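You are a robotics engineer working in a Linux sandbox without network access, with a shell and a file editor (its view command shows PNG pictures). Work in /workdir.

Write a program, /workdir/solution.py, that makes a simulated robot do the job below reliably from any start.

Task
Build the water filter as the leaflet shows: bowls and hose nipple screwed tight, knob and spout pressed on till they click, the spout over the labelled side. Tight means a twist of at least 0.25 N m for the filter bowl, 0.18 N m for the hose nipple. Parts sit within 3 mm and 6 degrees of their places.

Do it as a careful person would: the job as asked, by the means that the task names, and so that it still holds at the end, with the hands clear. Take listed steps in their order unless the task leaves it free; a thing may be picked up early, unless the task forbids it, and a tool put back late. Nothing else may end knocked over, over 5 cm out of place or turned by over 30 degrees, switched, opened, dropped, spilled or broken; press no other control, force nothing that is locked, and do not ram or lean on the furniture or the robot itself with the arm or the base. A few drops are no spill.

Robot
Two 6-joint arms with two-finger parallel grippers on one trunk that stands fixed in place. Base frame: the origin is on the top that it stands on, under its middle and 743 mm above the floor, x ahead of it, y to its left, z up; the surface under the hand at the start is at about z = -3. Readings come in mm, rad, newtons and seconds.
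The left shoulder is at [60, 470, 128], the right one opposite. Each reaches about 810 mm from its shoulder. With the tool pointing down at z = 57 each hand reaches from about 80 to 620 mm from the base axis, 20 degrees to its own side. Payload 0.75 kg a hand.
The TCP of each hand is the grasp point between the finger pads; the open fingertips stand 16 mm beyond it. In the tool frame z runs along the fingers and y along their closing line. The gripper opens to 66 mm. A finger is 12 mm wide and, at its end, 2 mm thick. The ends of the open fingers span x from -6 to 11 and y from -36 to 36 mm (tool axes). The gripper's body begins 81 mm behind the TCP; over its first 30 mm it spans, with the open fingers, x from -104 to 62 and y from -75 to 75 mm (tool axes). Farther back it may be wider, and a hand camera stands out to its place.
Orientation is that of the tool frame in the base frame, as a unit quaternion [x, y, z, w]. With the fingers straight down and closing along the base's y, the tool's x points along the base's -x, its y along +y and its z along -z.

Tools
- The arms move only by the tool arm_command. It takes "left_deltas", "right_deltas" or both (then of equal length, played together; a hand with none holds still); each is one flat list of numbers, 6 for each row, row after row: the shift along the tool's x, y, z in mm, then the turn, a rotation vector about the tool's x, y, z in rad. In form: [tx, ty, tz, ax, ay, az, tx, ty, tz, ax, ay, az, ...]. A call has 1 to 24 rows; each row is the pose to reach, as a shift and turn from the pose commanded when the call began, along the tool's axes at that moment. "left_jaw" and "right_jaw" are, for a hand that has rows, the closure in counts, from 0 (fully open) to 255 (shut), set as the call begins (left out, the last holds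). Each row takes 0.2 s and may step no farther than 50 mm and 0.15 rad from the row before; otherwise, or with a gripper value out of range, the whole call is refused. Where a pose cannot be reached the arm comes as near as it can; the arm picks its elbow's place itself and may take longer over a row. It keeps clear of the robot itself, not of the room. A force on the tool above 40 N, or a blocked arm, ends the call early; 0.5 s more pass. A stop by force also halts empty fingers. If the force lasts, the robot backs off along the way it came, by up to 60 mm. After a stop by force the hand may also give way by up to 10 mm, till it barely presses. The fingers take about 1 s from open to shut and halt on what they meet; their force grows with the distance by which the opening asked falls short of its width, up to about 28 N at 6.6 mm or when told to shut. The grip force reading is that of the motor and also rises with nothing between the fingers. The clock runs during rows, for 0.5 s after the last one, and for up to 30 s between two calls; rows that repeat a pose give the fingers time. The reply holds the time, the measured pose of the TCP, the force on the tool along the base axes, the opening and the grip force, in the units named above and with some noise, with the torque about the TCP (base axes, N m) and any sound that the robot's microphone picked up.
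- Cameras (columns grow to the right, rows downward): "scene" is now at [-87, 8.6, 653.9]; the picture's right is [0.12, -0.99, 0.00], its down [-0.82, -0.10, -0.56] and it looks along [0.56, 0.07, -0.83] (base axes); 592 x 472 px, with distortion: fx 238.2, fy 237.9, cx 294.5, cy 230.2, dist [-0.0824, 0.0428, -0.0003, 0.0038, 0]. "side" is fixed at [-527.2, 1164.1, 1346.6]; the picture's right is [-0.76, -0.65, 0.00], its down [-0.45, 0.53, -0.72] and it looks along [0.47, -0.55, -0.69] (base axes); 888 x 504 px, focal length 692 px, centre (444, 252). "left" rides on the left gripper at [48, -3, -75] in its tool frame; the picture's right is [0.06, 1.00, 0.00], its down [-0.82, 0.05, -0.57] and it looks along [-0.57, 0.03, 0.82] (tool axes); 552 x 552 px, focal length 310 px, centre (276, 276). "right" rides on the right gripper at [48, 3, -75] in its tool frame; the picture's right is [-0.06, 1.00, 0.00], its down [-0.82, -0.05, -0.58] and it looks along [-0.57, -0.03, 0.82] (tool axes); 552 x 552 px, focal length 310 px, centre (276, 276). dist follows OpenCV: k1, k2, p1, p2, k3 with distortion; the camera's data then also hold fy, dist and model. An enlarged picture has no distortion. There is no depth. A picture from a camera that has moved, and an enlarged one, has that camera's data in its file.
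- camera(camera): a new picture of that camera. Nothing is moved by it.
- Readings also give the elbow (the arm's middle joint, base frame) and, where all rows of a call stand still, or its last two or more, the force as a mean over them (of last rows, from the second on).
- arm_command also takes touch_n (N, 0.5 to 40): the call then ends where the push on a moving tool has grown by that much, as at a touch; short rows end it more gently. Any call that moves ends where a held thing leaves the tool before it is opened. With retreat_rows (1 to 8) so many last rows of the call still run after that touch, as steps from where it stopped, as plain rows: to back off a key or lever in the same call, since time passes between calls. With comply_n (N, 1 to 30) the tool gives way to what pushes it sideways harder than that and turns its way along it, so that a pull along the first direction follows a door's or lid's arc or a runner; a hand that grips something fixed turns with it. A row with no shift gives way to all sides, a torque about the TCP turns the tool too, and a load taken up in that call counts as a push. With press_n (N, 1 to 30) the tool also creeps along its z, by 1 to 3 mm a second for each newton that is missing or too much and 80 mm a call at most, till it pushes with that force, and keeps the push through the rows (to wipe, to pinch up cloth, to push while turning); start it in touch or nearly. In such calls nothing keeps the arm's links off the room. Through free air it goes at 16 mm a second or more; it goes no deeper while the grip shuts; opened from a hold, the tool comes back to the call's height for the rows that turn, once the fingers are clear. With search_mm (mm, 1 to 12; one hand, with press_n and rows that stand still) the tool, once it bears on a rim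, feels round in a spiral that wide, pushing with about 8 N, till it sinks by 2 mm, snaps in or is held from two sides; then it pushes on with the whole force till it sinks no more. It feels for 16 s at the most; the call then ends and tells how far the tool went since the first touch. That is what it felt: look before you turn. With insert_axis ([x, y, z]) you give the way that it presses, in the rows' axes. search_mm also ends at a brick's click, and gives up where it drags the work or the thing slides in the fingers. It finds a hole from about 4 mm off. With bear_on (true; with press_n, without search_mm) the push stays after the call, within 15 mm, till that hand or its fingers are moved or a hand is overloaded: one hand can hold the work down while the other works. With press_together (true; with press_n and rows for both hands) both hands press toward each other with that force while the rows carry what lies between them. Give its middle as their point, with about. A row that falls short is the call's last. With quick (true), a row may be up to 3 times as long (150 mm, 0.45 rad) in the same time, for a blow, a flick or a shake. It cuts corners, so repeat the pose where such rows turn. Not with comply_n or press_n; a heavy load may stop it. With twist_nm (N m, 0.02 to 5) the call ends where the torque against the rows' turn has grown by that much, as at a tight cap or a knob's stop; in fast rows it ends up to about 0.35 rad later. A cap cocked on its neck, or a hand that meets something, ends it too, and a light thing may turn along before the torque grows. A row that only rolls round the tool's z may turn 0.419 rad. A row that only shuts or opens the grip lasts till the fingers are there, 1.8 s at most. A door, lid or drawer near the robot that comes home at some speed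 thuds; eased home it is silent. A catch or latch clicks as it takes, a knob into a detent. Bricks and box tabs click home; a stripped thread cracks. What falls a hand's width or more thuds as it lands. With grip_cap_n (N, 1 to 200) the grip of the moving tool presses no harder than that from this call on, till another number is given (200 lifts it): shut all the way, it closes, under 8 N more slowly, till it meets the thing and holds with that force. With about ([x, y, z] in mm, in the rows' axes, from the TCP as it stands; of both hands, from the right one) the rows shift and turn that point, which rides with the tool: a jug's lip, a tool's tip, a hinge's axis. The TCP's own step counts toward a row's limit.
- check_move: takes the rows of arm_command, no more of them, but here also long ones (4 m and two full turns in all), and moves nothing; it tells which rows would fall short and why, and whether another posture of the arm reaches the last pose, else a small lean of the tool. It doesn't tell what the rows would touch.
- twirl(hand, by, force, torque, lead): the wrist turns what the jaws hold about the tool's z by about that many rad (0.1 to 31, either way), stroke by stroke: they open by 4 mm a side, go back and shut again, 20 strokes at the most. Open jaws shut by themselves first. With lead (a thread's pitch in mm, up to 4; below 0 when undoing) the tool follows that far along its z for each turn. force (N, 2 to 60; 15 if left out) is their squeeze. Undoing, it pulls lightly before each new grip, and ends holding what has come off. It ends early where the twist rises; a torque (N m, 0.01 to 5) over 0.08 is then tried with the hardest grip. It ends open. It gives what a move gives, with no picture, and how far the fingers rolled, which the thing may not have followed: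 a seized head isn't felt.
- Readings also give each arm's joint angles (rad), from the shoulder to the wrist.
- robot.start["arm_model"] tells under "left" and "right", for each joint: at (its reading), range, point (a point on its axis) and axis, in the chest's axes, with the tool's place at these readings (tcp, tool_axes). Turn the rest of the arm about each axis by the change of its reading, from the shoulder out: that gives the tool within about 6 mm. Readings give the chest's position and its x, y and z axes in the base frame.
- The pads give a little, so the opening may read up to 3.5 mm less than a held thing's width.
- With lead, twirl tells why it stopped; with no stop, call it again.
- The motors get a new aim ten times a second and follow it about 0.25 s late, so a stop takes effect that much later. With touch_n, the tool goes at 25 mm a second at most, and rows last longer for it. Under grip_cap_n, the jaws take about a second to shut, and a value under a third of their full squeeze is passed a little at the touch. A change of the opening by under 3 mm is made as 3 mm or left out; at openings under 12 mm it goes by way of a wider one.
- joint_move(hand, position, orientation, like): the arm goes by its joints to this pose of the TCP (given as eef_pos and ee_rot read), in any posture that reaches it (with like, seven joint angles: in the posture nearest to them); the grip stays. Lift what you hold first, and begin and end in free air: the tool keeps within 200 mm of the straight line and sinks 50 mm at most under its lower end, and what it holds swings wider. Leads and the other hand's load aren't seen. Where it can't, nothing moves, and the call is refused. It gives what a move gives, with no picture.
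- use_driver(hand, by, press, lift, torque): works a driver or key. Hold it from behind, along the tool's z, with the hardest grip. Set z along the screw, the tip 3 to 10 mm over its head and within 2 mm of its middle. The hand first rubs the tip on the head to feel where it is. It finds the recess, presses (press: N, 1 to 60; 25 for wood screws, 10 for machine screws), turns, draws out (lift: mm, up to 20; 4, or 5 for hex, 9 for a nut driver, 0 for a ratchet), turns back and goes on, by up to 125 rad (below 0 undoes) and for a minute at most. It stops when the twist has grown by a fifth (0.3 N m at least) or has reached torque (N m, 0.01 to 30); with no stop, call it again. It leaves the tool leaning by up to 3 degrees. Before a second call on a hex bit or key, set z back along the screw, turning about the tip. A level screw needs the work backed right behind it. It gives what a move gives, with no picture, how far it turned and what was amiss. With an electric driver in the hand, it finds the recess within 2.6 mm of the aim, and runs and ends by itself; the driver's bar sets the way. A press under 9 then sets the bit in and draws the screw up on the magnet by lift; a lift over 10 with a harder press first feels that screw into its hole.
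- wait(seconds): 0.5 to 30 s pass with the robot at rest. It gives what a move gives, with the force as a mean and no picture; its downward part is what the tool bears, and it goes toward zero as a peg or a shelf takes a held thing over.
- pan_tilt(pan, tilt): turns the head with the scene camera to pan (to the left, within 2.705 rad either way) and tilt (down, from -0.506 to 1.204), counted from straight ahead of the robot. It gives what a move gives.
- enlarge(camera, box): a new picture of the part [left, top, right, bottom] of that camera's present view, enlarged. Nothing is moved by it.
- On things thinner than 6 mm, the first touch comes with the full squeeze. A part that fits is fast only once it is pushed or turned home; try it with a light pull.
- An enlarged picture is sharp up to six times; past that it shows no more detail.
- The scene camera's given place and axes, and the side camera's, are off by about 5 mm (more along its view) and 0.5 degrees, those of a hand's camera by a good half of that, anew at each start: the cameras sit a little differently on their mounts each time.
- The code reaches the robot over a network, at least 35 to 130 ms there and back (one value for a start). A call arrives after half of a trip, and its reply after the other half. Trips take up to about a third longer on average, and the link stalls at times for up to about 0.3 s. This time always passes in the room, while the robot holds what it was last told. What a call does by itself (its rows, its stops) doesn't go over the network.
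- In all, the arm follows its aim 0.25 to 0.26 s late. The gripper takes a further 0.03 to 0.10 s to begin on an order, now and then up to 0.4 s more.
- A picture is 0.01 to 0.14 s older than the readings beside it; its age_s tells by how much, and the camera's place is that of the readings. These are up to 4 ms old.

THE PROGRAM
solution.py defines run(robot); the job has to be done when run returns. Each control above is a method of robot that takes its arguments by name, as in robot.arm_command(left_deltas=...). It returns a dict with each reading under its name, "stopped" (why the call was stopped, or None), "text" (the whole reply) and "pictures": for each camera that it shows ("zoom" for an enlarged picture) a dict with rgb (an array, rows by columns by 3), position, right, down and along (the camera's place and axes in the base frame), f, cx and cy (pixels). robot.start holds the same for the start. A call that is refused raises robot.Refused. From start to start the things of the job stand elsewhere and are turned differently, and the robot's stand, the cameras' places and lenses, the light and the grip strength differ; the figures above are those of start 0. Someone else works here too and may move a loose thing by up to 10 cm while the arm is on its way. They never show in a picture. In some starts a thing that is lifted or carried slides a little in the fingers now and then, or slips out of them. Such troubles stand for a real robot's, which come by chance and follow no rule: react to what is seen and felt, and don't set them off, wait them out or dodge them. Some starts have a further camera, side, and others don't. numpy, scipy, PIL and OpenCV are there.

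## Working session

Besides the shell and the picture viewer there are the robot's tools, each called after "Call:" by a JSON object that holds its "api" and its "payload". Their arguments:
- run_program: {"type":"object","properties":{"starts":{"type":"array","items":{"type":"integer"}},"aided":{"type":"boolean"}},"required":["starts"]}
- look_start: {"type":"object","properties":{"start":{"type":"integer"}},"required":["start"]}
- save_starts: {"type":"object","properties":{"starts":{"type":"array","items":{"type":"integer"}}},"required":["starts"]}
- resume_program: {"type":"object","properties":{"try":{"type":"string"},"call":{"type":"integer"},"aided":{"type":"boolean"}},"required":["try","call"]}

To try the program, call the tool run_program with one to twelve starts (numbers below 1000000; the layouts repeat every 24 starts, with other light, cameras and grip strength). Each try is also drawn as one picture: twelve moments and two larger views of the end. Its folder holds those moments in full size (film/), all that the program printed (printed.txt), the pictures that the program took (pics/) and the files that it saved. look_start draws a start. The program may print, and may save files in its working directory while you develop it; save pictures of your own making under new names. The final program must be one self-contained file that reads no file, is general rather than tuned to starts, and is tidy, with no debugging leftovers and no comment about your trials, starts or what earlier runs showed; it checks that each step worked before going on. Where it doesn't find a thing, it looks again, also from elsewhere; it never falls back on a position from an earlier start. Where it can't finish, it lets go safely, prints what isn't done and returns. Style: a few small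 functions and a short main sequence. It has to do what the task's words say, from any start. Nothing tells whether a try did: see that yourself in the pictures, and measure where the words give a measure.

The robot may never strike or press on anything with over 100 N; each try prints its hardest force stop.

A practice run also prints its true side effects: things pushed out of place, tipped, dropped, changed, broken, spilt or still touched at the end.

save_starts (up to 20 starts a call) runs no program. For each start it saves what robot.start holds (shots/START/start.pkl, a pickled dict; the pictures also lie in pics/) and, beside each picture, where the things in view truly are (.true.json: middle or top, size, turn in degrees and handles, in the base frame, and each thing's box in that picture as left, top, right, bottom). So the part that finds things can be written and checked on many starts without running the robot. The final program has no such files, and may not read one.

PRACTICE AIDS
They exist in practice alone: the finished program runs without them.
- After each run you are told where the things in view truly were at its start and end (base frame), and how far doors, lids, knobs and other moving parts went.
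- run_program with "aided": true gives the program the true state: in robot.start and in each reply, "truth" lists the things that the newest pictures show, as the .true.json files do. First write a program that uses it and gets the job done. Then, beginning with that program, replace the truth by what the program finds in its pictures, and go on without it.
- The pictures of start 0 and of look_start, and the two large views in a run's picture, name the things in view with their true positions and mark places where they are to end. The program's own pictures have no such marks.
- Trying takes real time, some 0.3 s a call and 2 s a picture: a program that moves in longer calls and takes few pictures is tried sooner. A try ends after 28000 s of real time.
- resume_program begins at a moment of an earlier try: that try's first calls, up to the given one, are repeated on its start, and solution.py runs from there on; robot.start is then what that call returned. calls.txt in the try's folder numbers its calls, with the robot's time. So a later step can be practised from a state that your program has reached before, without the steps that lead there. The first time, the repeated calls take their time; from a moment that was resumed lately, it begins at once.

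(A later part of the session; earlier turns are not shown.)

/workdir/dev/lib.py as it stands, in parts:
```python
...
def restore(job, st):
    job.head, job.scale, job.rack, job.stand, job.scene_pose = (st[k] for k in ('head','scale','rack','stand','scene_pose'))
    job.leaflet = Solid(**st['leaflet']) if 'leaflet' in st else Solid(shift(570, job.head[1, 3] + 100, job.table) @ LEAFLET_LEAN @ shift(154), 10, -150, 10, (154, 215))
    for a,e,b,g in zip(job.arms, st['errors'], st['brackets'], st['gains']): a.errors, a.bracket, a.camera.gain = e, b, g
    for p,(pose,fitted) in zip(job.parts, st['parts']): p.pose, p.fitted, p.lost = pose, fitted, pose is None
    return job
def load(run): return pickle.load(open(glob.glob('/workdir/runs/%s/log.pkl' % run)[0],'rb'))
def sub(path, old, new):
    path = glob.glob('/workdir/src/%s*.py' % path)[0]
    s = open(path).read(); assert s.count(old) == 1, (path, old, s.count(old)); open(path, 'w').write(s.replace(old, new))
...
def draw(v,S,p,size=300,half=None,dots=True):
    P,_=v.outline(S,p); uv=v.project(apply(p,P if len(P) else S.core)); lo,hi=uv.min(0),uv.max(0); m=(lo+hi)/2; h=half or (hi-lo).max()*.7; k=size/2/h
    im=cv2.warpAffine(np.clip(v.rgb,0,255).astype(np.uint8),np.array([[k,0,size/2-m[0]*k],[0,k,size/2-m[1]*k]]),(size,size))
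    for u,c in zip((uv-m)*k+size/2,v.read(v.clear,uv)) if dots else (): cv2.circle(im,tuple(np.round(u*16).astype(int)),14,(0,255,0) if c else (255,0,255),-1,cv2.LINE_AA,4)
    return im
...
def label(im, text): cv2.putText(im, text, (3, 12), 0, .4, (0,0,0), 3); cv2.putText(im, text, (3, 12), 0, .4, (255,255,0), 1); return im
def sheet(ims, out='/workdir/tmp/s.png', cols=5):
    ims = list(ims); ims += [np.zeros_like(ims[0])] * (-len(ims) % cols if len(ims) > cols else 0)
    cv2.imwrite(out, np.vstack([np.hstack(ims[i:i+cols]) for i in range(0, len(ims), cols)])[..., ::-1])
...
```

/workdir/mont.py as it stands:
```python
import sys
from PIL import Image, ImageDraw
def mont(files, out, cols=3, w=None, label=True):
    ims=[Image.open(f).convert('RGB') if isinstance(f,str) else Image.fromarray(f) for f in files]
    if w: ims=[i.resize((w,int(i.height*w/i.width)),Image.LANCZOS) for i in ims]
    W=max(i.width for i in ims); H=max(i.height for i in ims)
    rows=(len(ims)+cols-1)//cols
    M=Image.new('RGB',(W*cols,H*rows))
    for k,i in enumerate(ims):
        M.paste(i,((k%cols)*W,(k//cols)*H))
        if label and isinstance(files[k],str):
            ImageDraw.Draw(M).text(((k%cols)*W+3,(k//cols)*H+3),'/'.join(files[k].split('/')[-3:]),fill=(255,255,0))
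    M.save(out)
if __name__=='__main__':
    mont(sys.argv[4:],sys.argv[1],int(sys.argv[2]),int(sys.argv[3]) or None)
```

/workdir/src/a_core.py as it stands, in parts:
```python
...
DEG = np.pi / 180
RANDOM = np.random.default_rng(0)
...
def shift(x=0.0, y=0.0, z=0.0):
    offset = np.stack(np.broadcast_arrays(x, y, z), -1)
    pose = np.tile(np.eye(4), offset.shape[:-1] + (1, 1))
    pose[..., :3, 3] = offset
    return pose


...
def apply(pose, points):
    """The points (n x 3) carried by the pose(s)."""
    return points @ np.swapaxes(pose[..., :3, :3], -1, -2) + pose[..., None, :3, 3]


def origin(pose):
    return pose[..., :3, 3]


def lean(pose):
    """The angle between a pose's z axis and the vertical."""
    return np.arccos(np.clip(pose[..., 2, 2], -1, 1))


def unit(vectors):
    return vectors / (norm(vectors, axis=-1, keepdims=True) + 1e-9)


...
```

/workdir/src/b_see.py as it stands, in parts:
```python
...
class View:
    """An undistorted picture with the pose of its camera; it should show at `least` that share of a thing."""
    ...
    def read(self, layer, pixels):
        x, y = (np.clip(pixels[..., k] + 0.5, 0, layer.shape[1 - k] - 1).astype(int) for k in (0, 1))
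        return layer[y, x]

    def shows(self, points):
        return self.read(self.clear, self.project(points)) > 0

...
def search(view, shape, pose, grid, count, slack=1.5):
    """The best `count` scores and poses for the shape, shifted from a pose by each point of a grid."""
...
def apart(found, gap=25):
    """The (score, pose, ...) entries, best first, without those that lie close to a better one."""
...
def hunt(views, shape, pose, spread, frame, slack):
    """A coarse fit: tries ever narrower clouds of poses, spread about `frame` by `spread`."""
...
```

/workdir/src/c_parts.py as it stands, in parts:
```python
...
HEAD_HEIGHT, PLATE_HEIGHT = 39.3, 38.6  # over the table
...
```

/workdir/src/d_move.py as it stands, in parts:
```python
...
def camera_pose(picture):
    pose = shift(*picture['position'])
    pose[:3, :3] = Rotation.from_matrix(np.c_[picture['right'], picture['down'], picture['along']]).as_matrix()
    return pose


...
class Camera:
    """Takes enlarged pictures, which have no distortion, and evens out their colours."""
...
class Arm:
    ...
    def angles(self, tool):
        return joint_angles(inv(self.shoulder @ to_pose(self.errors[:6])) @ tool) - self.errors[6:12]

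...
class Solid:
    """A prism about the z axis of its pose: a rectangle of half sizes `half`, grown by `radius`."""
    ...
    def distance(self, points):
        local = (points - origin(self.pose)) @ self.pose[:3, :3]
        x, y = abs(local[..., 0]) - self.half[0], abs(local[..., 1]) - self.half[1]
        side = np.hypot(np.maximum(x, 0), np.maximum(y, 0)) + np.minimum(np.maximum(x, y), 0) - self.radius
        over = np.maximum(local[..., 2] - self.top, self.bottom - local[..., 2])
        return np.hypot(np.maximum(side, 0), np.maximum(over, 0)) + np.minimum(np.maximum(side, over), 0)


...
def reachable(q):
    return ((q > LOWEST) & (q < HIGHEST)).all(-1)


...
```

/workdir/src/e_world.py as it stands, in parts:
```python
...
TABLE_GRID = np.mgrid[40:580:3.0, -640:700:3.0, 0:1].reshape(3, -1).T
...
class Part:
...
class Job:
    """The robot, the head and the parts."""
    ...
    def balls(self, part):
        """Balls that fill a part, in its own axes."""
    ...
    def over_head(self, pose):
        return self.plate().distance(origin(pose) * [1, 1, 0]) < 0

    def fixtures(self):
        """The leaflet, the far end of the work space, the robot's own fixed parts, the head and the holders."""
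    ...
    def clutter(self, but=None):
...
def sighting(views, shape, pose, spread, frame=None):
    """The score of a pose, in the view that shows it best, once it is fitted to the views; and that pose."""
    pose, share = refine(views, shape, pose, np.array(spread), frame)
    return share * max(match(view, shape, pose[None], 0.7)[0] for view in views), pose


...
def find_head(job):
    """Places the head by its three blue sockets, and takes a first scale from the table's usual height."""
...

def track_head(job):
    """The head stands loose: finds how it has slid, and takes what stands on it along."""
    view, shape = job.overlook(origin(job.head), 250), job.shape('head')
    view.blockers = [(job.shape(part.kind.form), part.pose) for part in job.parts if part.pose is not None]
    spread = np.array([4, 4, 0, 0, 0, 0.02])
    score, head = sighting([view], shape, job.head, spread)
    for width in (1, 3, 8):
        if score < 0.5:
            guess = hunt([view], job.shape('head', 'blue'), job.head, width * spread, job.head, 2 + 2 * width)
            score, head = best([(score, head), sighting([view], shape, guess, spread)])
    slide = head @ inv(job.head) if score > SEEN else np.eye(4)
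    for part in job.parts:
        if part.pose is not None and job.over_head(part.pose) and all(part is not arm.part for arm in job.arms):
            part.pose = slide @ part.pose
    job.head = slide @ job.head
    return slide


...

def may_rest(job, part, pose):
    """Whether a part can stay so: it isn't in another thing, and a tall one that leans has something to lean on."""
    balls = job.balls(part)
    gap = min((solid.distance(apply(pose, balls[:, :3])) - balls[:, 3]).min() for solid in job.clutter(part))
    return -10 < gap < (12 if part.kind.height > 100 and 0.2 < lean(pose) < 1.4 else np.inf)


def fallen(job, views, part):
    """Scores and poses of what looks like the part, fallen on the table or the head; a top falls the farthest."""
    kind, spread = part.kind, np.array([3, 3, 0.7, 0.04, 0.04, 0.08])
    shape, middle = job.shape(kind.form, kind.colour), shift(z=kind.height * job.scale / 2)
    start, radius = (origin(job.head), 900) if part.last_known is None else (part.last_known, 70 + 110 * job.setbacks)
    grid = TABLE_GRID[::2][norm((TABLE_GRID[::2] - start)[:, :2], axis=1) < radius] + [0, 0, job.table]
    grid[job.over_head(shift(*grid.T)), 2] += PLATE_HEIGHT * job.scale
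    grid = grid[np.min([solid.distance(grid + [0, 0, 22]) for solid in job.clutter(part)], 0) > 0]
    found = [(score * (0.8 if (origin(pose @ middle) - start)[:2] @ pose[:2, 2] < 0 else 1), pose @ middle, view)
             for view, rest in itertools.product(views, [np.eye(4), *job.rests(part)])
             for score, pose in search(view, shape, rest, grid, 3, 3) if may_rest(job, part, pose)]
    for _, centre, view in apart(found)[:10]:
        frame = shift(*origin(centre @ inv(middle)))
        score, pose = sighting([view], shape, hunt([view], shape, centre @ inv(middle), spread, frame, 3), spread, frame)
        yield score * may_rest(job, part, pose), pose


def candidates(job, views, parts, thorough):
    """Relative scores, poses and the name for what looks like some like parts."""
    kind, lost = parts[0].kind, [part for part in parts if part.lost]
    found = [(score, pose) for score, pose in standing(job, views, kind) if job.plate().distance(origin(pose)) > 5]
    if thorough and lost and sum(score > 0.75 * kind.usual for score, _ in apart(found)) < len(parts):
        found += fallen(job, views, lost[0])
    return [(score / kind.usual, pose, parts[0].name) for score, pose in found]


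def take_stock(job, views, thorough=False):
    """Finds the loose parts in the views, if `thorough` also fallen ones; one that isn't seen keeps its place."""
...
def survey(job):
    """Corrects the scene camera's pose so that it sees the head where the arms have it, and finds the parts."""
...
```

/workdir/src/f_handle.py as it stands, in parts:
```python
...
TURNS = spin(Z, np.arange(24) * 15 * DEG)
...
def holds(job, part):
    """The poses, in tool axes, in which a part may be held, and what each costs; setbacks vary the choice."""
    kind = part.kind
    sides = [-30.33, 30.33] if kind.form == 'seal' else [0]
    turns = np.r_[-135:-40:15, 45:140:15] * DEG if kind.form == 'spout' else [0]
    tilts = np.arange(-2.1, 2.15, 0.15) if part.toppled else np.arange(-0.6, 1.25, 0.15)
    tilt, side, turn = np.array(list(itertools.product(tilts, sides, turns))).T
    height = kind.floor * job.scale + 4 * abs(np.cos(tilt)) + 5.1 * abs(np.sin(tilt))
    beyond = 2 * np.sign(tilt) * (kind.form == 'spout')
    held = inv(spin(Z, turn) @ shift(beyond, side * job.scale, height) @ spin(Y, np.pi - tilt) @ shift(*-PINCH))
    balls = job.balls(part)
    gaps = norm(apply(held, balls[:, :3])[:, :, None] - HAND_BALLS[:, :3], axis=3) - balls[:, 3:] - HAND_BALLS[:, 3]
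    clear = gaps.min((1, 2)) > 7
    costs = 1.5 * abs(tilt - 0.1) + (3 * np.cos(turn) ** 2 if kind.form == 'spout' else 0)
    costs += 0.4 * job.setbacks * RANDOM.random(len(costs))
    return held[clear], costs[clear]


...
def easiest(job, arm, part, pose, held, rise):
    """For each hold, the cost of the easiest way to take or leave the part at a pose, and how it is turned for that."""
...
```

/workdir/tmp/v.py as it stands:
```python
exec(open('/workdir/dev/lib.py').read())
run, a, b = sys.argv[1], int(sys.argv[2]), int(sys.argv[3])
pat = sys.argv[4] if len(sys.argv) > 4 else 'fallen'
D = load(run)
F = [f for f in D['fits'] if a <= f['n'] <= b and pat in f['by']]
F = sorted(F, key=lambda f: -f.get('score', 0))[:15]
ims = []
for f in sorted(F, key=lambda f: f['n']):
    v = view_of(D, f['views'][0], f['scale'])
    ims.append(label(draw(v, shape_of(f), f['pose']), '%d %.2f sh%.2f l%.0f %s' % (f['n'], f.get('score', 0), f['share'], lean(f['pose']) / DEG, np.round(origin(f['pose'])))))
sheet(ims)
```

View /workdir/tmp/s.png

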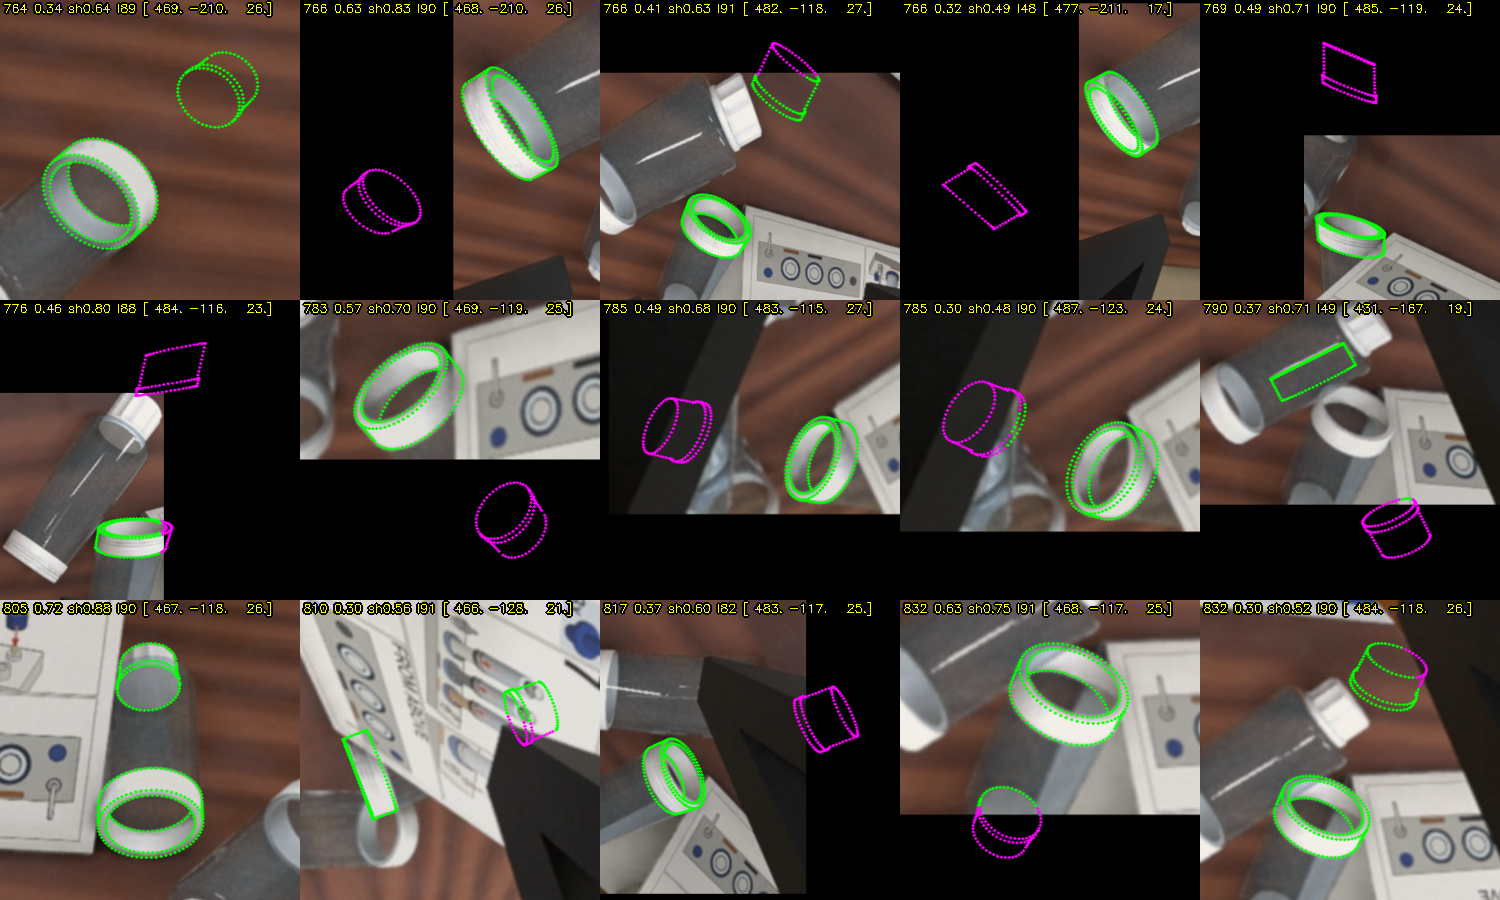

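```bash
cd /workdir && cat > tmp/w.py <<'E'
exec(open('/workdir/dev/lib.py').read())
D = load('030_start146')
job = restore(Job(FakeRobot), D['states'][12])
f = max((f for f in D['fits'] if f['n'] == 805 and 'fallen' in f['by']), key=lambda f: f['score'])
bowls = [p for p in job.parts if p.name == 'bowl' and not p.fitted]
for p in bowls: print(origin(p.pose), lean(p.pose))
part = bowls[0]; balls = job.balls(part)
print([round((s.distance(apply(f['pose'], balls[:, :3])) - balls[:, 3]).min()) for s in job.clutter(part)])
D = load('030_start154')
job = restore(Job(FakeRobot), D['state'])
part = next(p for p in job.parts if p.name == 'bowl' and not p.fitted)
print(part.pose, job.table, job.scale, origin(job.leaflet.pose), job.leaflet.half)
held, costs = holds(job, part)
for arm in job.arms:
    print(arm.name, easiest(job, arm, part, part.pose, held, 35)[0])
    tools = part.pose @ TURNS @ inv(held)[:, None]
    q = arm.angles(tools); print(reachable(q).sum(1))
E
python tmp/w.py; ./lg 030_start154 '.' 200 | awk '/STEP 13/,/STEP 14/' | head -20;  ./lg 030_start147 '.' 200 | awk '/STEP 13/,/STEP 14/' | head -50
```

```text
[ 470.43 -267.8    -4.63] 0.0023149075559199947
[ 465.83 -169.94   24.57] 1.572601665233708
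[-11, 86, 423, 439, 145, 192, 164, 167, 222, 193, 196, 263, 248, 199, 206, 608, 592, 539, 437, 421, 366, 365, 373, 361, 392, 423, 264, 258, 198, 171, 172, 207, 179, 182, 205, 201, 229, 197, -14, 356, 429, 434, 448]
[[  -0.01   -0.33    0.94  523.25]
 [   0.05    0.94    0.33 -256.29]
 [  -1.      0.05    0.01   29.32]
 [   0.      0.      0.      1.  ]] -4.39003462651192 0.9923022759346655 [606.24  73.83 121.59] (np.float64(145.46378358687525), np.float64(203.08255500765054))
left [inf inf inf inf inf inf inf inf inf inf inf inf inf inf inf inf inf inf inf inf inf inf inf inf inf inf inf inf]
[0 0 0 0 0 0 0 0 0 0 0 0 0 0 0 0 0 0 0 0 0 0 0 0 0 0 0 0]
right [inf inf inf inf inf inf inf inf inf inf inf inf inf inf inf inf inf inf inf inf inf inf inf inf inf inf inf inf]
[ 6  0  0  0  0  0  0  0  0  0  0  0  0  0  0  0  0  0  0  0  0  0  0  0  0  0  7 10]
[915 1480s] === STEP 13 bowl
[915 1480s] take bowl right [491.4 -33. 24.1] lean 80 cost 3.2 tilt -1.35
[919 1491s] see check_place bowl r score 0.34 0.59 moved [-2.3 -1.2 2.8] tilt [-54.6 -13.9] head [194.5 -102. -7.8] gap 48.2
[921 1493s] see check_place bowl r score 0.56 0.56 moved [-0. 0.1 -0.1] tilt [-54.6 -13.8] head [194.4 -101.9 -7.9] gap 48.2
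[922 1494s] settle grasp 1 [-0.5 -0.4 -0.4]
[924 1497s] settle close_on 1 [-0.2 0.2 -0.5]
[926 1498s] see check_place bowl r score 0.55 0.56 moved [-0.4 0.7 -0.2] tilt [-54.6 -14. ] head [194. -101.3 -8.1] gap 39.1
[927 1500s] DROP bowl 345
[931 1506s] TROUBLE dropped on purpose: bowl ['lift', 'move', 'bring', 'fit', 'persist', 'run']
[935 1512s] head fit score 0.67 [-0.77 0.37 0.18]
[943 1512s] STOCK 8 [('bowl', 'LOST')]
[945 1546s] STOCK 1 [('bowl', 'LOST')]
[948 1568s] STOCK 1 [('bowl', 'LOST')]
[950 1583s] STOCK 1 [('bowl', 'LOST')]
[952 1586s] STOCK 1 [('bowl', 'LOST')]
[955 1592s] STOCK 1 [('bowl', 'LOST')]
[957 1600s] STOCK 1 [('bowl', 'LOST')]
[959 1604s] STOCK 1 [('bowl', 'LOST')]
[962 1622s] STOCK 1 [('bowl', 'LOST')]
[964 1636s] STOCK 1 [('bowl', 'LOST')]
[800 1251s] === STEP 13 bowl
[800 1251s] take bowl left [437. -128.6 28.4] lean 90 cost 6.6 tilt -1.80
[804 1267s] see check_place bowl l score 0.45 0.44 moved [0.2 -0.4 -1. ] tilt [52.7 22.4] head [168.6 -226.9 -7.2] gap 47.1
[806 1270s] see check_place bowl l score 0.44 0.45 moved [0.1 0.1 -0.1] tilt [52.8 22.3] head [168.7 -226.8 -7.3] gap 47.1
[810 1274s] settle grasp 4 [0.2 0.8 0.7]
[813 1278s] settle close_on 2 [0.7 0.3 0.7]
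[815 1279s] see check_place bowl l score 0.03 0.25 moved [-3.7 -4.8 0. ] tilt [53. 21.9] head [165.2 -231.8 -7.3] gap 36.7
[816 1281s] DROP bowl 178
[820 1288s] TROUBLE dropped on purpose: bowl ['lift', 'move', 'bring', 'fit', 'persist', 'run']
[825 1297s] head fit score 0.66 [-0.3 -0.32 0.07]
[833 1297s] STOCK 8 [('bowl', array([490.4, -283.1, 27.8]), 90)]
[833 1297s] take bowl right [490.4 -283.1 27.8] lean 90 cost 3.5 tilt 1.95
[836 1333s] see check_place bowl r score 0.58 0.54 moved [-0.6 -0.8 1.2] tilt [52.9 21.9] head [230.7 -382.1 -5.5] gap 47.5
[838 1335s] see check_place bowl r score 0.60 0.60 moved [-0.5 4.3 1.8] tilt [53.7 19.9] head [229.9 -377.8 -3.7] gap 46.8
[845 1343s] settle grasp 7 [0.1 -1.8 0.4]
[846 1345s] TROUBLE the fingers do not get round the bowl ['close_on', 'grasp', 'move', 'choose', 'bring', 'fit']
[849 1351s] head fit score 0.65 [-0.29 -0.32 0.07]
[857 1351s] STOCK 8 []
[857 1351s] take bowl right [489.2 -279.7 30.8] lean 91 cost 3.4 tilt 1.95
[859 1368s] see check_place bowl r score 0.25 0.41 moved [6. -21. 4.4] tilt [49.1 29.3] head [237.2 -398.9 0.7] gap 46.8
[861 1370s] see check_place bowl r score 0.46 0.53 moved [6.4 -7.3 3.8] tilt [48. 30.8] head [244.2 -406. 4.6] gap 47.2
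[862 1372s] settle grasp 1 [-0.1 -0.3 1.1]
[863 1374s] TROUBLE the fingers do not get round the bowl ['close_on', 'grasp', 'move', 'choose', 'bring', 'fit']
[866 1380s] head fit score 0.66 [-0.3 -0.31 0.07]
[874 1380s] STOCK 8 []
[874 1380s] take bowl right [501.6 -308. 39. ] lean 95 cost 3.5 tilt 1.80
[876 1398s] see check_place bowl r score 0.11 0.16 moved [0. 0. 0.] tilt [48. 30.8] head [244.2 -406. 4.6] gap 46.8
[876 1398s] TROUBLE the bowl is not where it was ['check_place', 'grasp', 'move', 'choose', 'bring', 'fit']
[879 1404s] head fit score 0.65 [-0.29 -0.31 0.07]
[887 1404s] STOCK 8 [('bowl', array([508.7, -330.4, 26.2]), 90)]
[887 1404s] take bowl right [508.7 -330.4 26.2] lean 90 cost 4.4 tilt 1.65
[889 1439s] see check_place bowl r score 0.61 0.39 moved [-1.4 -0.4 1.8] tilt [40.6 40.5] head [251.3 -428.9 -6.6] gap 46.8
[891 1441s] see check_place bowl r score 0.55 0.55 moved [0.2 0.1 0.4] tilt [40.6 40.4] head [251.5 -428.8 -6.2] gap 46.8
[893 1444s] settle grasp 2 [-0.4 1. -1.5]
[896 1448s] settle close_on 2 [-0.1 -0.4 0.4]
[898 1449s] see check_place bowl r score 0.39 0.38 moved [-0.8 -0.8 0. ] tilt [40.9 40.1] head [250.7 -429.7 -6.2] gap 38.2
[903 1459s] see put bowl r score 0.67 0.70 0.75 0.75 moved [-0.6 1.2 -0.4] tilt [-0.2 -0.1] head [0.2 -101.3 134.3] gap 38.1
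[904 1459s] head line_up score 0.64 [-0.29 -0.31 0.07]
[907 1464s] settle line_up 2 [0.5 0.1 -0.1]
[909 1464s] see put bowl r score 0.71 0.77 0.75 0.76 moved [0.3 0.2 -0.1] tilt [-0.5 -0.3] head [0.7 -100.7 129.3] gap 38.1
[910 1464s] head line_up score 0.64 [-0.29 -0.32 0.07]
[914 1472s] settle line_up 3 [-0.1 0.1 -1.3]
[916 1472s] see put bowl r score 0.70 0.69 0.67 0.68 moved [0.1 -0. 0.1] tilt [0.1 0.3] head [-0. -100.9 24.8] gap 38.1
[917 1472s] head line_up score 0.62 [-0.33 -0.3 0.05]
[919 1476s] settle line_up 1 [-0.3 -0.3 0. ]
[922 1479s] lowered [0.4 0.7 1.5] F [0.8, 0.1, 2.3]
[927 1484s] head inspect score 0.62 [-0.34 -0.3 0.05]
[929 1484s] see inspect bowl r score 0.64 0.63 moved [0.5 0.2 1.1] tilt [-0.4 -0.1] head [0.5 -100.8 11.5] gap 58.1
[934 1499s] settle wind_back 2 [-1.2 0.5 -2.7]
[940 1505s] settle close_on 5 [-0.6 0.7 0.5]
```

```bash
cd /workdir && ./lg 030_start154 '.' 200 | awk '/STEP 13/,/STEP 14/' | tail -n +21 | head -20; python tmp/v.py 030_start154 935 1000
```

```text
[966 1640s] STOCK 1 [('bowl', 'LOST')]
[969 1645s] STOCK 1 [('bowl', array([523.3, -256.3, 29.3]), 89)]
[969 1645s] TROUBLE no bowl is within reach ['choose', 'bring', 'fit', 'persist', 'run', '<module>']
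[972 1653s] head fit score 0.67 [-0.75 0.35 0.18]
[980 1653s] STOCK 8 []
[980 1653s] TROUBLE no bowl is within reach ['choose', 'bring', 'fit', 'persist', 'run', '<module>']
[981 1653s] head fit score 0.67 [-0.76 0.35 0.18]
[989 1653s] STOCK 8 []
[989 1653s] TROUBLE no bowl is within reach ['choose', 'bring', 'fit', 'persist', 'run', '<module>']
[990 1653s] head fit score 0.67 [-0.76 0.34 0.18]
[998 1653s] STOCK 8 []
[998 1653s] TROUBLE no bowl is within reach ['choose', 'bring', 'fit', 'persist', 'run', '<module>']
[998 1653s] FAILED ('bowl', (0, -101))
[998 1653s] === STEP 14 knob
```

View /workdir/tmp/s.png

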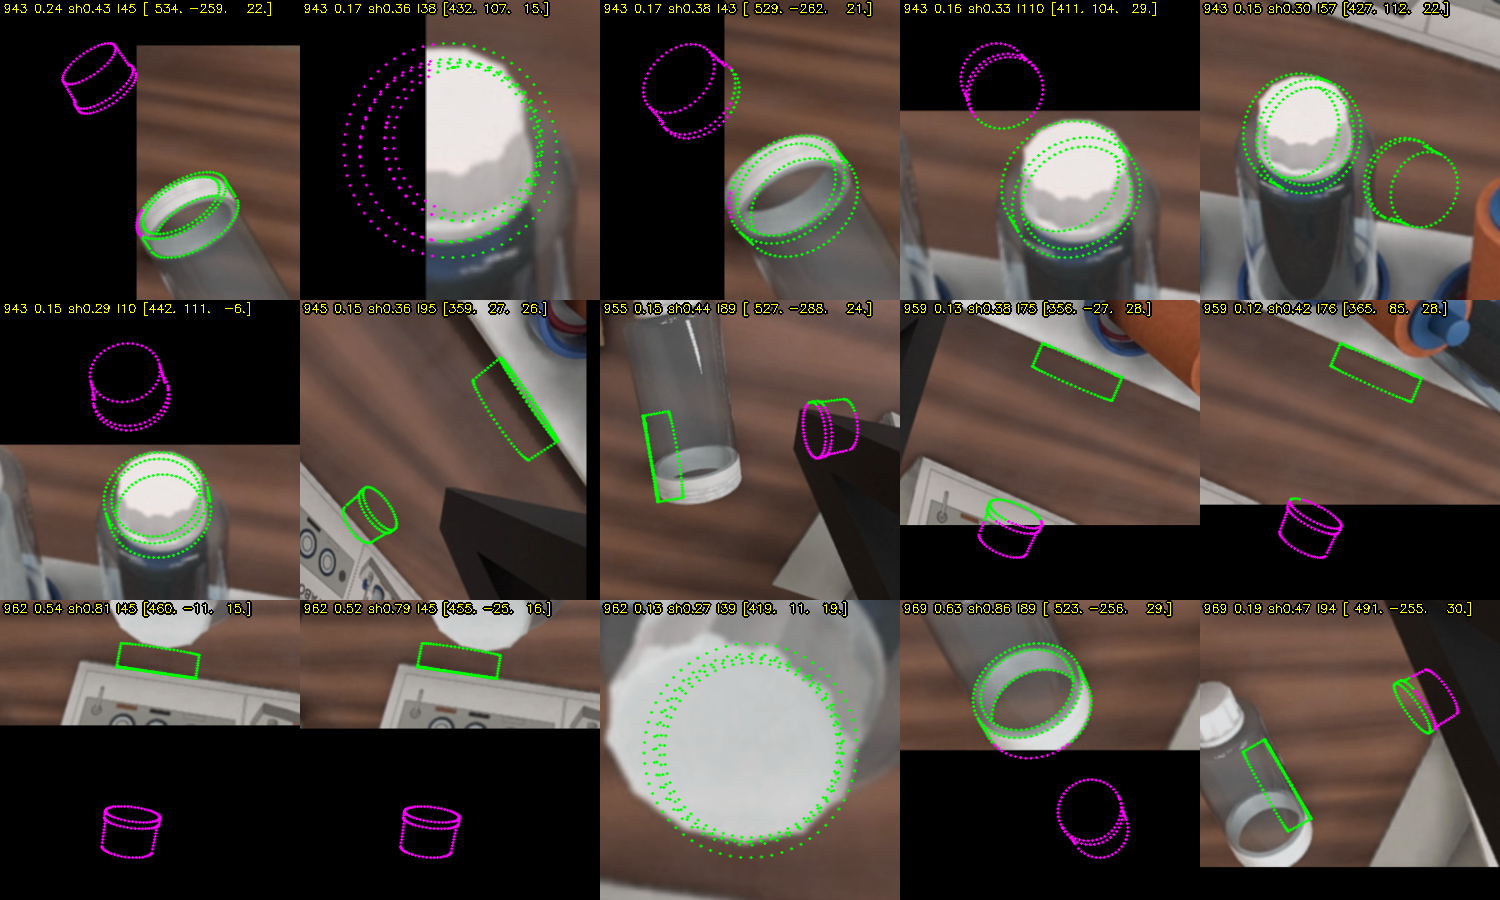

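```bash
cd /workdir && cp -r src tmp/src_run030 && cat > tmp/e.py <<'E'
exec(open('/workdir/dev/lib.py').read())
s = open('/workdir/src/e_world.py').read()
a, b = s.index('def may_rest'), s.index('def candidates')
new = '''def credit(job, view, part, pose):
    """How far to trust a fallen part's fit: both ends show, it isn't in another thing, and if tall it has a prop to lean."""
    balls = job.balls(part)
    gap = min((solid.distance(apply(pose, balls[:, :3])) - balls[:, 3]).min() for solid in job.clutter(part))
    rests = -14 < gap < (12 if part.kind.height > 100 and 0.2 < lean(pose) < 1.4 else np.inf)
    return view.shows(origin(pose @ shift(z=np.array([0.1, 0.9]) * part.kind.height * job.scale))).all() * (0.65 + 0.35 * rests)


def fallen(job, views, part):
    """Scores and poses of what looks like the part, fallen on the table or the head; a top falls the farthest."""
    kind, spread = part.kind, np.array([3, 3, 0.7, 0.04, 0.04, 0.08])
    shape, middle = job.shape(kind.form, kind.colour), shift(z=kind.height * job.scale / 2)
    start, radius = (origin(job.head), 900) if part.last_known is None else (part.last_known, 150 + 130 * job.setbacks)
    grid = TABLE_GRID[::2][norm((TABLE_GRID[::2] - start)[:, :2], axis=1) < radius] + [0, 0, job.table]
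    grid[job.over_head(shift(*grid.T)), 2] += PLATE_HEIGHT * job.scale
    grid = grid[np.min([solid.distance(grid + [0, 0, 22]) for solid in job.fixtures()], 0) > 0]
    found = []
    for view, rest in itertools.product(views, [np.eye(4), *job.rests(part)]):
        for score, pose in search(view, shape, rest, grid, 3, 3):
            backward = (origin(pose @ middle) - start)[:2] @ pose[:2, 2] < 0
            found.append((score * credit(job, view, part, pose) * (1 - 0.2 * backward), pose @ middle, view))
    for _, centre, view in apart(found)[:10]:
        pose = centre @ inv(middle)
        frame = shift(*origin(pose))
        score, pose = sighting([view], shape, hunt([view], shape, pose, spread, frame, 3), spread, frame)
        yield score * credit(job, view, part, pose), pose


'''
open('/workdir/src/e_world.py', 'w').write(s[:a] + new + s[b:])
sub('f_', "    costs += 0.4 * job.setbacks * RANDOM.random(len(costs))", "    costs += 8 * np.maximum(abs(tilt) - 1.7, 0) + 0.4 * job.setbacks * RANDOM.random(len(costs))")
sub('g_', "        track_head(job)\n        take_stock(", "        track_head(job)\n        for part in job.parts:\n            part.lost = part.lost or part.toppled\n        take_stock(")
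E
python tmp/e.py; cat dev/t_fallen.py
```

```text
exec(open('/workdir/dev/lib.py').read())
n=int(sys.argv[1])
D=pickle.load(open(f'/workdir/runs/014_start{n}/tiles.pkl','rb')); V=[View(p,camera_pose(p)) for p,t in D[:8]]
find_leaflet=lambda job: (lambda st: Solid(**dict(st['leaflet'], pose=job.head @ inv(st['head']) @ st['leaflet']['pose'])))(load('028_start%d' % (n + 120))['states'][0])
job=Job(FakeRobot); job.scene=Camera(job.link,'scene',D[0][0]); job.scene_pose=V[0].pose
table_views=lambda job: [View(dict(p,rgb=p['rgb']*job.scene.gain),job.scene_pose) for p,t in D[:8]]; del V; find_head(job); survey(job); V=table_views(job)
job.setbacks=1
for k in (5,6,7,11,13):
    p=job.parts[k]; t=time.time(); F=apart(fallen(job,V,Part(p.name,p.kind,None,origin(p.pose)))); print(n,p.name[:4],'%.0fs'%(time.time()-t),*['%.2f %s %d;'%(s/p.kind.usual,origin(q).round(),round(lean(q)/DEG)) for s,q in F[:2]],flush=True)
```

```bash
cd /workdir && python - <<'E'
exec(open('/workdir/dev/lib.py').read())
sub('e_', "[0, 0, 22]) for solid in job.fixtures()]", "[0, 0, 22]) for solid in job.clutter(part)]")
E
nproc; for n in 24 25 26 27 29 32 34; do (timeout 560 python dev/t_fallen.py $n > tmp/tf$n.txt 2>&1 &) ; done; sleep 500; cat tmp/tf*.txt | cut -c1-140
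```

```text
2
24 sedi 299s 0.71 [285. 117.  48.] 33; 0.69 [529.  78.  13.] 46;
24 carb 95s 0.36 [464. 406.   8.] 45; 0.20 [495. 424.   0.] 3;
25 sedi 237s 0.73 [292. 110.  48.] 32; 0.63 [293.  22.  46.] 33;
25 carb 125s 0.48 [437. 355.   9.] 42; 0.22 [448. 202.   8.] 38;
26 sedi 259s 0.71 [269. -91.  45.] 32; 0.71 [274.  -2.  44.] 31;
26 carb 87s 0.46 [415. 193.  11.] 41; 0.21 [377. 226.  16.] 92;
27 sedi 221s 0.67 [282. 196.  49.] 35; 0.48 [238. 283.  47.] 36;
27 carb 119s 0.34 [494. 523.  13.] 53; 0.30 [386. 411.  10.] 31;
29 sedi 227s 0.71 [274. 248.  39.] 35; 0.48 [203. 240.  49.] 61;
32 sedi 237s 0.71 [267. 243.  41.] 35; 0.38 [373. 432.   6.] 43;
32 carb 110s 0.34 [138. 380.   7.] 33; 0.29 [363. 505.   9.] 44;
34 sedi 245s 0.77 [309. 198.  44.] 37; 0.74 [299.  98.  47.] 34;
34 carb 72s 0.28 [395. 305.  46.] 40; 0.23 [537. 429.  14.] 40;
```

```bash
cd /workdir && pkill -f t_fallen; cat > dev/t_fallen.py <<'E'
exec(open('/workdir/dev/lib.py').read())
n=int(sys.argv[1])
D=pickle.load(open(f'/workdir/runs/014_start{n}/tiles.pkl','rb')); V=[View(p,camera_pose(p)) for p,t in D[:8]]
find_leaflet=lambda job: (lambda st: Solid(**dict(st['leaflet'], pose=job.head @ inv(st['head']) @ st['leaflet']['pose'])))(load('028_start%d' % (n + 120))['states'][0])
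job=Job(FakeRobot); job.scene=Camera(job.link,'scene',D[0][0]); job.scene_pose=V[0].pose
table_views=lambda job: [View(dict(p,rgb=p['rgb']*job.scene.gain),job.scene_pose) for p,t in D[:8]]; del V; find_head(job); survey(job); V=table_views(job)
job.setbacks=1; ims=[]
for k in map(int, sys.argv[2:]):
    p=job.parts[k]; t=time.time(); F=apart(fallen(job,V,Part(p.name,p.kind,None,origin(p.pose)))); print(n,p.name[:4],'%.0fs'%(time.time()-t),*['%.2f %s %d;'%(s/p.kind.usual,origin(q).round(),round(lean(q)/DEG)) for s,q in F[:3]],flush=True)
    for s,q in F[:5]:
        S=job.shape(p.kind.form); v=max(V,key=lambda v: v.shows(apply(q,S.core)).sum()); ims.append(label(draw(v,S,q),'%.2f'%(s/p.kind.usual)))
sheet(ims,'/workdir/tmp/s%d.png'%n)
E
python dev/t_fallen.py 24 5 11 & python dev/t_fallen.py 34 5 11; wait; python -c "
import cv2,numpy as np
cv2.imwrite('/workdir/tmp/s.png',np.vstack([cv2.imread('/workdir/tmp/s%d.png'%n) for n in (24,34)]))"
```

```text
34 sedi 57s 0.77 [309. 198.  44.] 37; 0.74 [299.  98.  47.] 34; 0.49 [400.  79.  47.] 39;
24 sedi 67s 0.71 [285. 117.  48.] 33; 0.69 [529.  78.  13.] 46; 0.47 [301. 201.  43.] 36;
34 bowl 58s 0.33 [ 403. -108.   20.] 36; 0.28 [283.  -5.  56.] 33; 0.26 [ 450. -219.   14.] 41;
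24 bowl 99s 0.47 [281.  10.  56.] 34; 0.47 [286. 197.  54.] 33; 0.44 [286. 108.  58.] 35;
```

View /workdir/tmp/s.png

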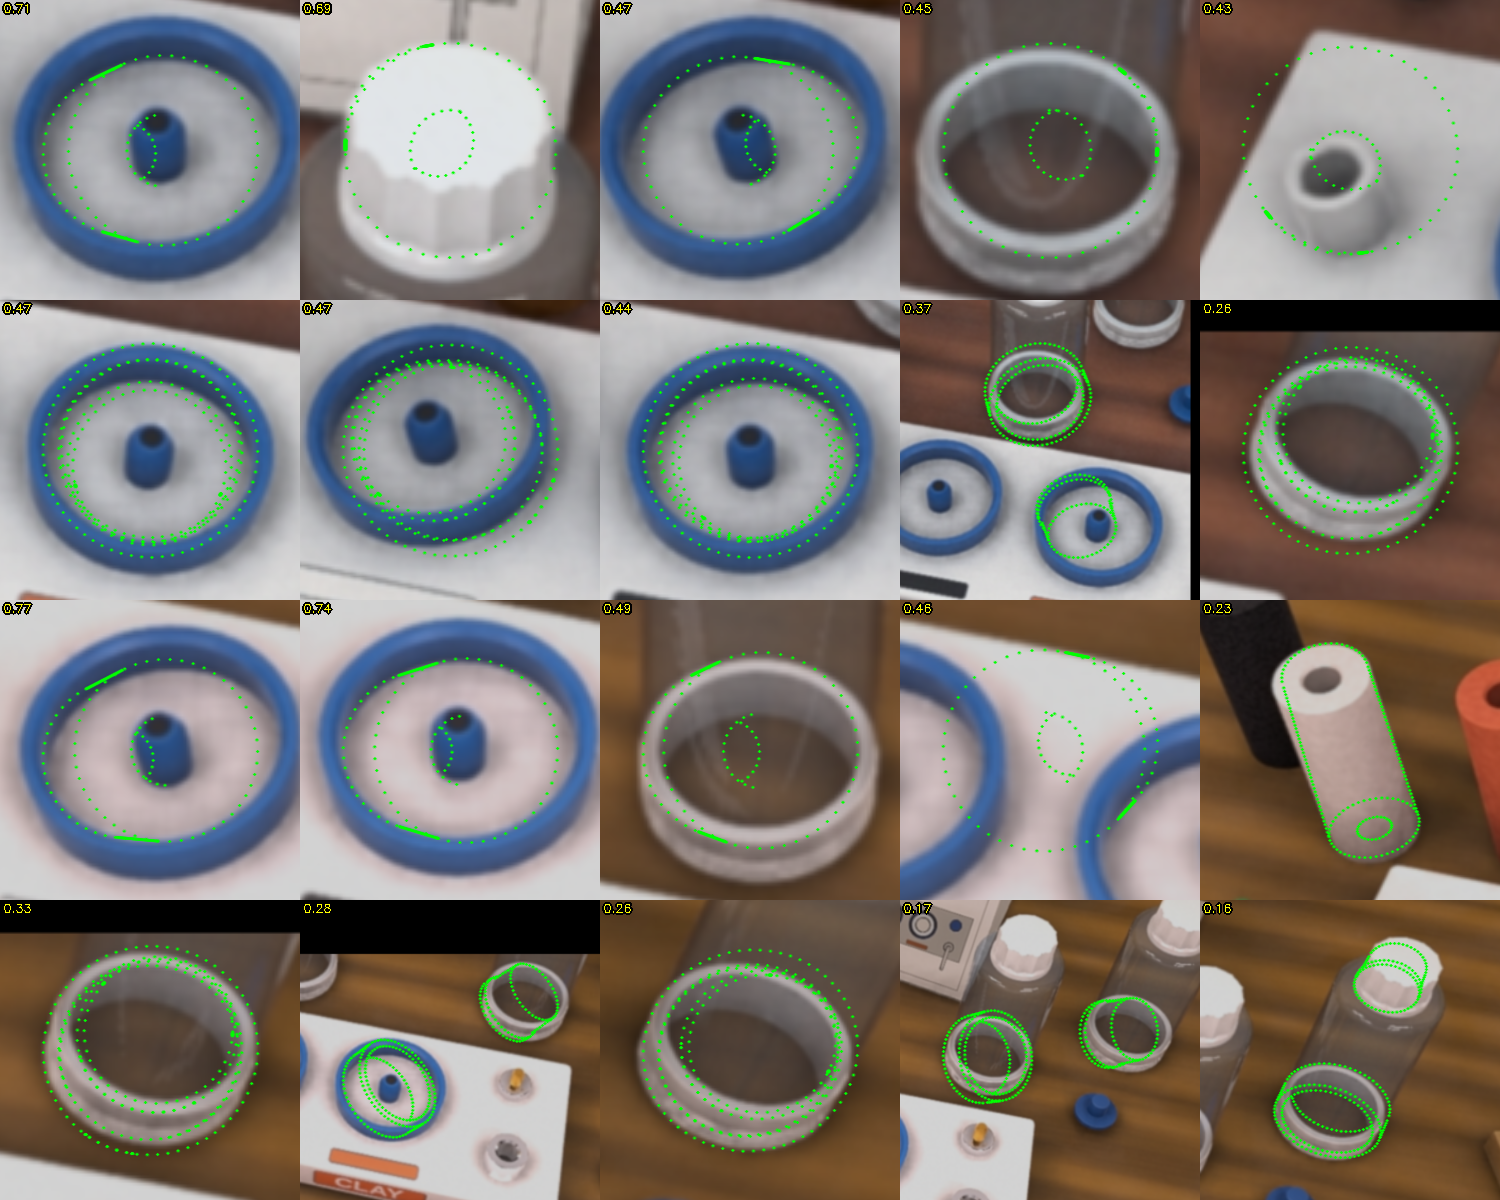

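```bash
cd /workdir && cat > tmp/e.py <<'E'
exec(open('/workdir/dev/lib.py').read())
s = open('/workdir/src/e_world.py').read()
a, b = s.index('def credit'), s.index('def candidates')
new = '''def plausible(job, view, part, pose):
    """Whether both ends show and the part is in no other thing; a tall one mustn't be end-on or lean on nothing."""
    balls = job.balls(part)
    gap = min((solid.distance(apply(pose, balls[:, :3])) - balls[:, 3]).min() for solid in job.clutter(part))
    ends = origin(pose @ shift(z=np.array([0.1, 0.9]) * part.kind.height * job.scale))
    end_on = abs(unit(ends[0] - origin(view.pose)) @ pose[:3, 2]) > 0.95
    unpropped = gap > 12 and 0.2 < lean(pose) < 1.4
    return view.shows(ends).all() and gap > -14 and not (part.kind.height > 100 and (end_on or unpropped))


def fallen(job, views, part):
    """Scores and poses of what looks like the part, fallen on the table or the head; a top falls the farthest."""
    kind, spread = part.kind, np.array([3, 3, 0.7, 0.04, 0.04, 0.08])
    shape, middle = job.shape(kind.form, kind.colour), shift(z=kind.height * job.scale / 2)
    start, radius = (origin(job.head), 900) if part.last_known is None else (part.last_known, 150 + 130 * job.setbacks)
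    grid = TABLE_GRID[::2][norm((TABLE_GRID[::2] - start)[:, :2], axis=1) < radius] + [0, 0, job.table]
    grid[job.over_head(shift(*grid.T)), 2] += PLATE_HEIGHT * job.scale
    grid = grid[np.min([solid.distance(grid + [0, 0, 22]) for solid in job.clutter(part)], 0) > 0]
    found = [(score * (0.8 if (origin(pose @ middle) - start)[:2] @ pose[:2, 2] < 0 else 1), pose @ middle, view)
             for view, rest in itertools.product(views, [np.eye(4), *job.rests(part)])
             for score, pose in search(view, shape, rest, grid, 3, 3) if plausible(job, view, part, pose)]
    for _, centre, view in apart(found)[:10]:
        pose = centre @ inv(middle)
        frame = shift(*origin(pose))
        score, pose = sighting([view], shape, hunt([view], shape, pose, spread, frame, 3), spread, frame)
        yield score * plausible(job, view, part, pose), pose


'''
open('/workdir/src/e_world.py', 'w').write(s[:a] + new + s[b:])
E
python tmp/e.py; (python dev/t_fallen.py 24 5 11; python dev/t_fallen.py 25 5 11;  python dev/t_fallen.py 27 5 6) & (python dev/t_fallen.py 34 5 11;  python dev/t_fallen.py 26 5 13;  python dev/t_fallen.py 29 5 7); wait
```

```text
34 sedi 50s 0.27 [368. 105.  49.] 34; 0.25 [334. 145.  49.] 46; 0.24 [268. 133.  51.] 36;
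24 sedi 60s 0.26 [521. 330.  12.] 40; 0.22 [357. 100.  48.] 36; 0.22 [384. 108.  12.] 39;
34 bowl 52s 0.31 [277.  -7.  55.] 32; 0.25 [ 381. -100.   61.] 66; 0.17 [392.  74.  58.] 54;
24 bowl 98s 0.40 [286.  97.  63.] 53; 0.35 [371.  61.  62.] 71; 0.30 [282. 206.  62.] 57;
26 sedi 52s 0.25 [200.  94.  50.] 53; 0.22 [295. -24.  52.] 48; 0.18 [295.  50.  51.] 49;
25 sedi 51s 0.45 [540. 131.  13.] 39; 0.25 [287.  37.  52.] 58; 0.21 [318.  76.  50.] 49;
26 bowl 50s 0.21 [ 268. -161.   54.] 33; 0.11 [ 280. -247.   50.] 35; 0.01 [ 517. -325.   26.] 88;
25 bowl 62s 0.33 [282. -83.  61.] 52; 0.29 [ 388. -210.   62.] 73; 0.27 [384. -98.  62.] 73;
29 sedi 51s 0.48 [203. 240.  48.] 61; 0.35 [233. 267.  42.] 30; 0.24 [290. 327.  53.] 76;
27 sedi 49s 0.24 [305. 154.  50.] 45; 0.21 [487. 281.   7.] 35; 0.15 [236. 255.  54.] 51;
27 carb 29s 0.21 [449. 253.  18.] 89; 0.18 [396. 490.  14.] 57; 0.08 [207. 468.  19.] 90;
29 clay 97s 0.28 [233. 371.  17.] 64; 0.27 [340. 174.  45.] 37; 0.21 [472. 331.  15.] 98;
```

```bash
cd /workdir && for r in runs/028_* runs/030_*; do r=$(basename $r); echo "$r: $(./lg $r 'tightened' 200 | awk '{print substr($4,1,1) $5}' | tr '\n' ' ')"; done; ./lg 030_start157 tightened 250;  ./lg 030_start149 tightened 250
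```

```text
028_start144: n0.31 b0.43 b0.39 b0.52 
028_start145: n0.30 b0.48 b0.38 b0.52 
028_start146: n0.34 b0.57 b0.67 b0.60 
028_start147: n0.28 b0.48 b0.46 b0.42 
028_start149: n0.27 b0.62 b0.53 b0.41 
028_start152: n0.27 b0.54 b0.44 b0.39 
028_start154: n0.31 b0.61 b0.54 b0.57 
028_start157: n0.22 b0.43 b0.42 b0.42 
028_start158: n0.23 b0.46 b0.56 b0.48 
028_start159: n0.34 b0.54 b0.47 b0.40 
028_start162: n0.30 
028_start163: n0.27 b0.59 b0.55 b0.75 
030_start144: n0.35 b0.54 b0.60 b0.45 
030_start146: n0.31 b0.58 
030_start147: n0.28 b0.50 b0.53 b0.40 
030_start149: n0.29 b0.44 b0.40 b0.45 
030_start154: n0.29 b0.53 b0.57 
030_start157: n0.26 b0.43 b0.37 b0.53 
030_start158: n0.27 b0.40 b0.53 b0.52 
030_start163: n0.37 b0.66 b0.71 b0.52 
[193 353s] tightened nipple 0.26 0.31/27 0.34/27 0.34/27 0.29/27 0.33/27 0.31/27 0.28/27 0.32/27 0.31/27 0.28/27 0.32/27 0.38/27 0.33/27 0.31/27 0.37/27 0.39/27 0.37/27 0.43/27 0.42/27
[772 1204s] tightened bowl 0.43 0.16/34 0.59/34 0.67/34
[894 1408s] tightened bowl 0.37 0.60/34 0.53/34
[1023 1644s] tightened bowl 0.53 0.46/34 0.78/34
[173 336s] tightened nipple 0.29 0.42/28 0.41/28 0.35/28 0.49/28 0.45/28
[681 1055s] tightened bowl 0.44 0.69/35
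[804 1278s] tightened bowl 0.40 0.65/36
[940 1517s] tightened bowl 0.45 0.70/36
```

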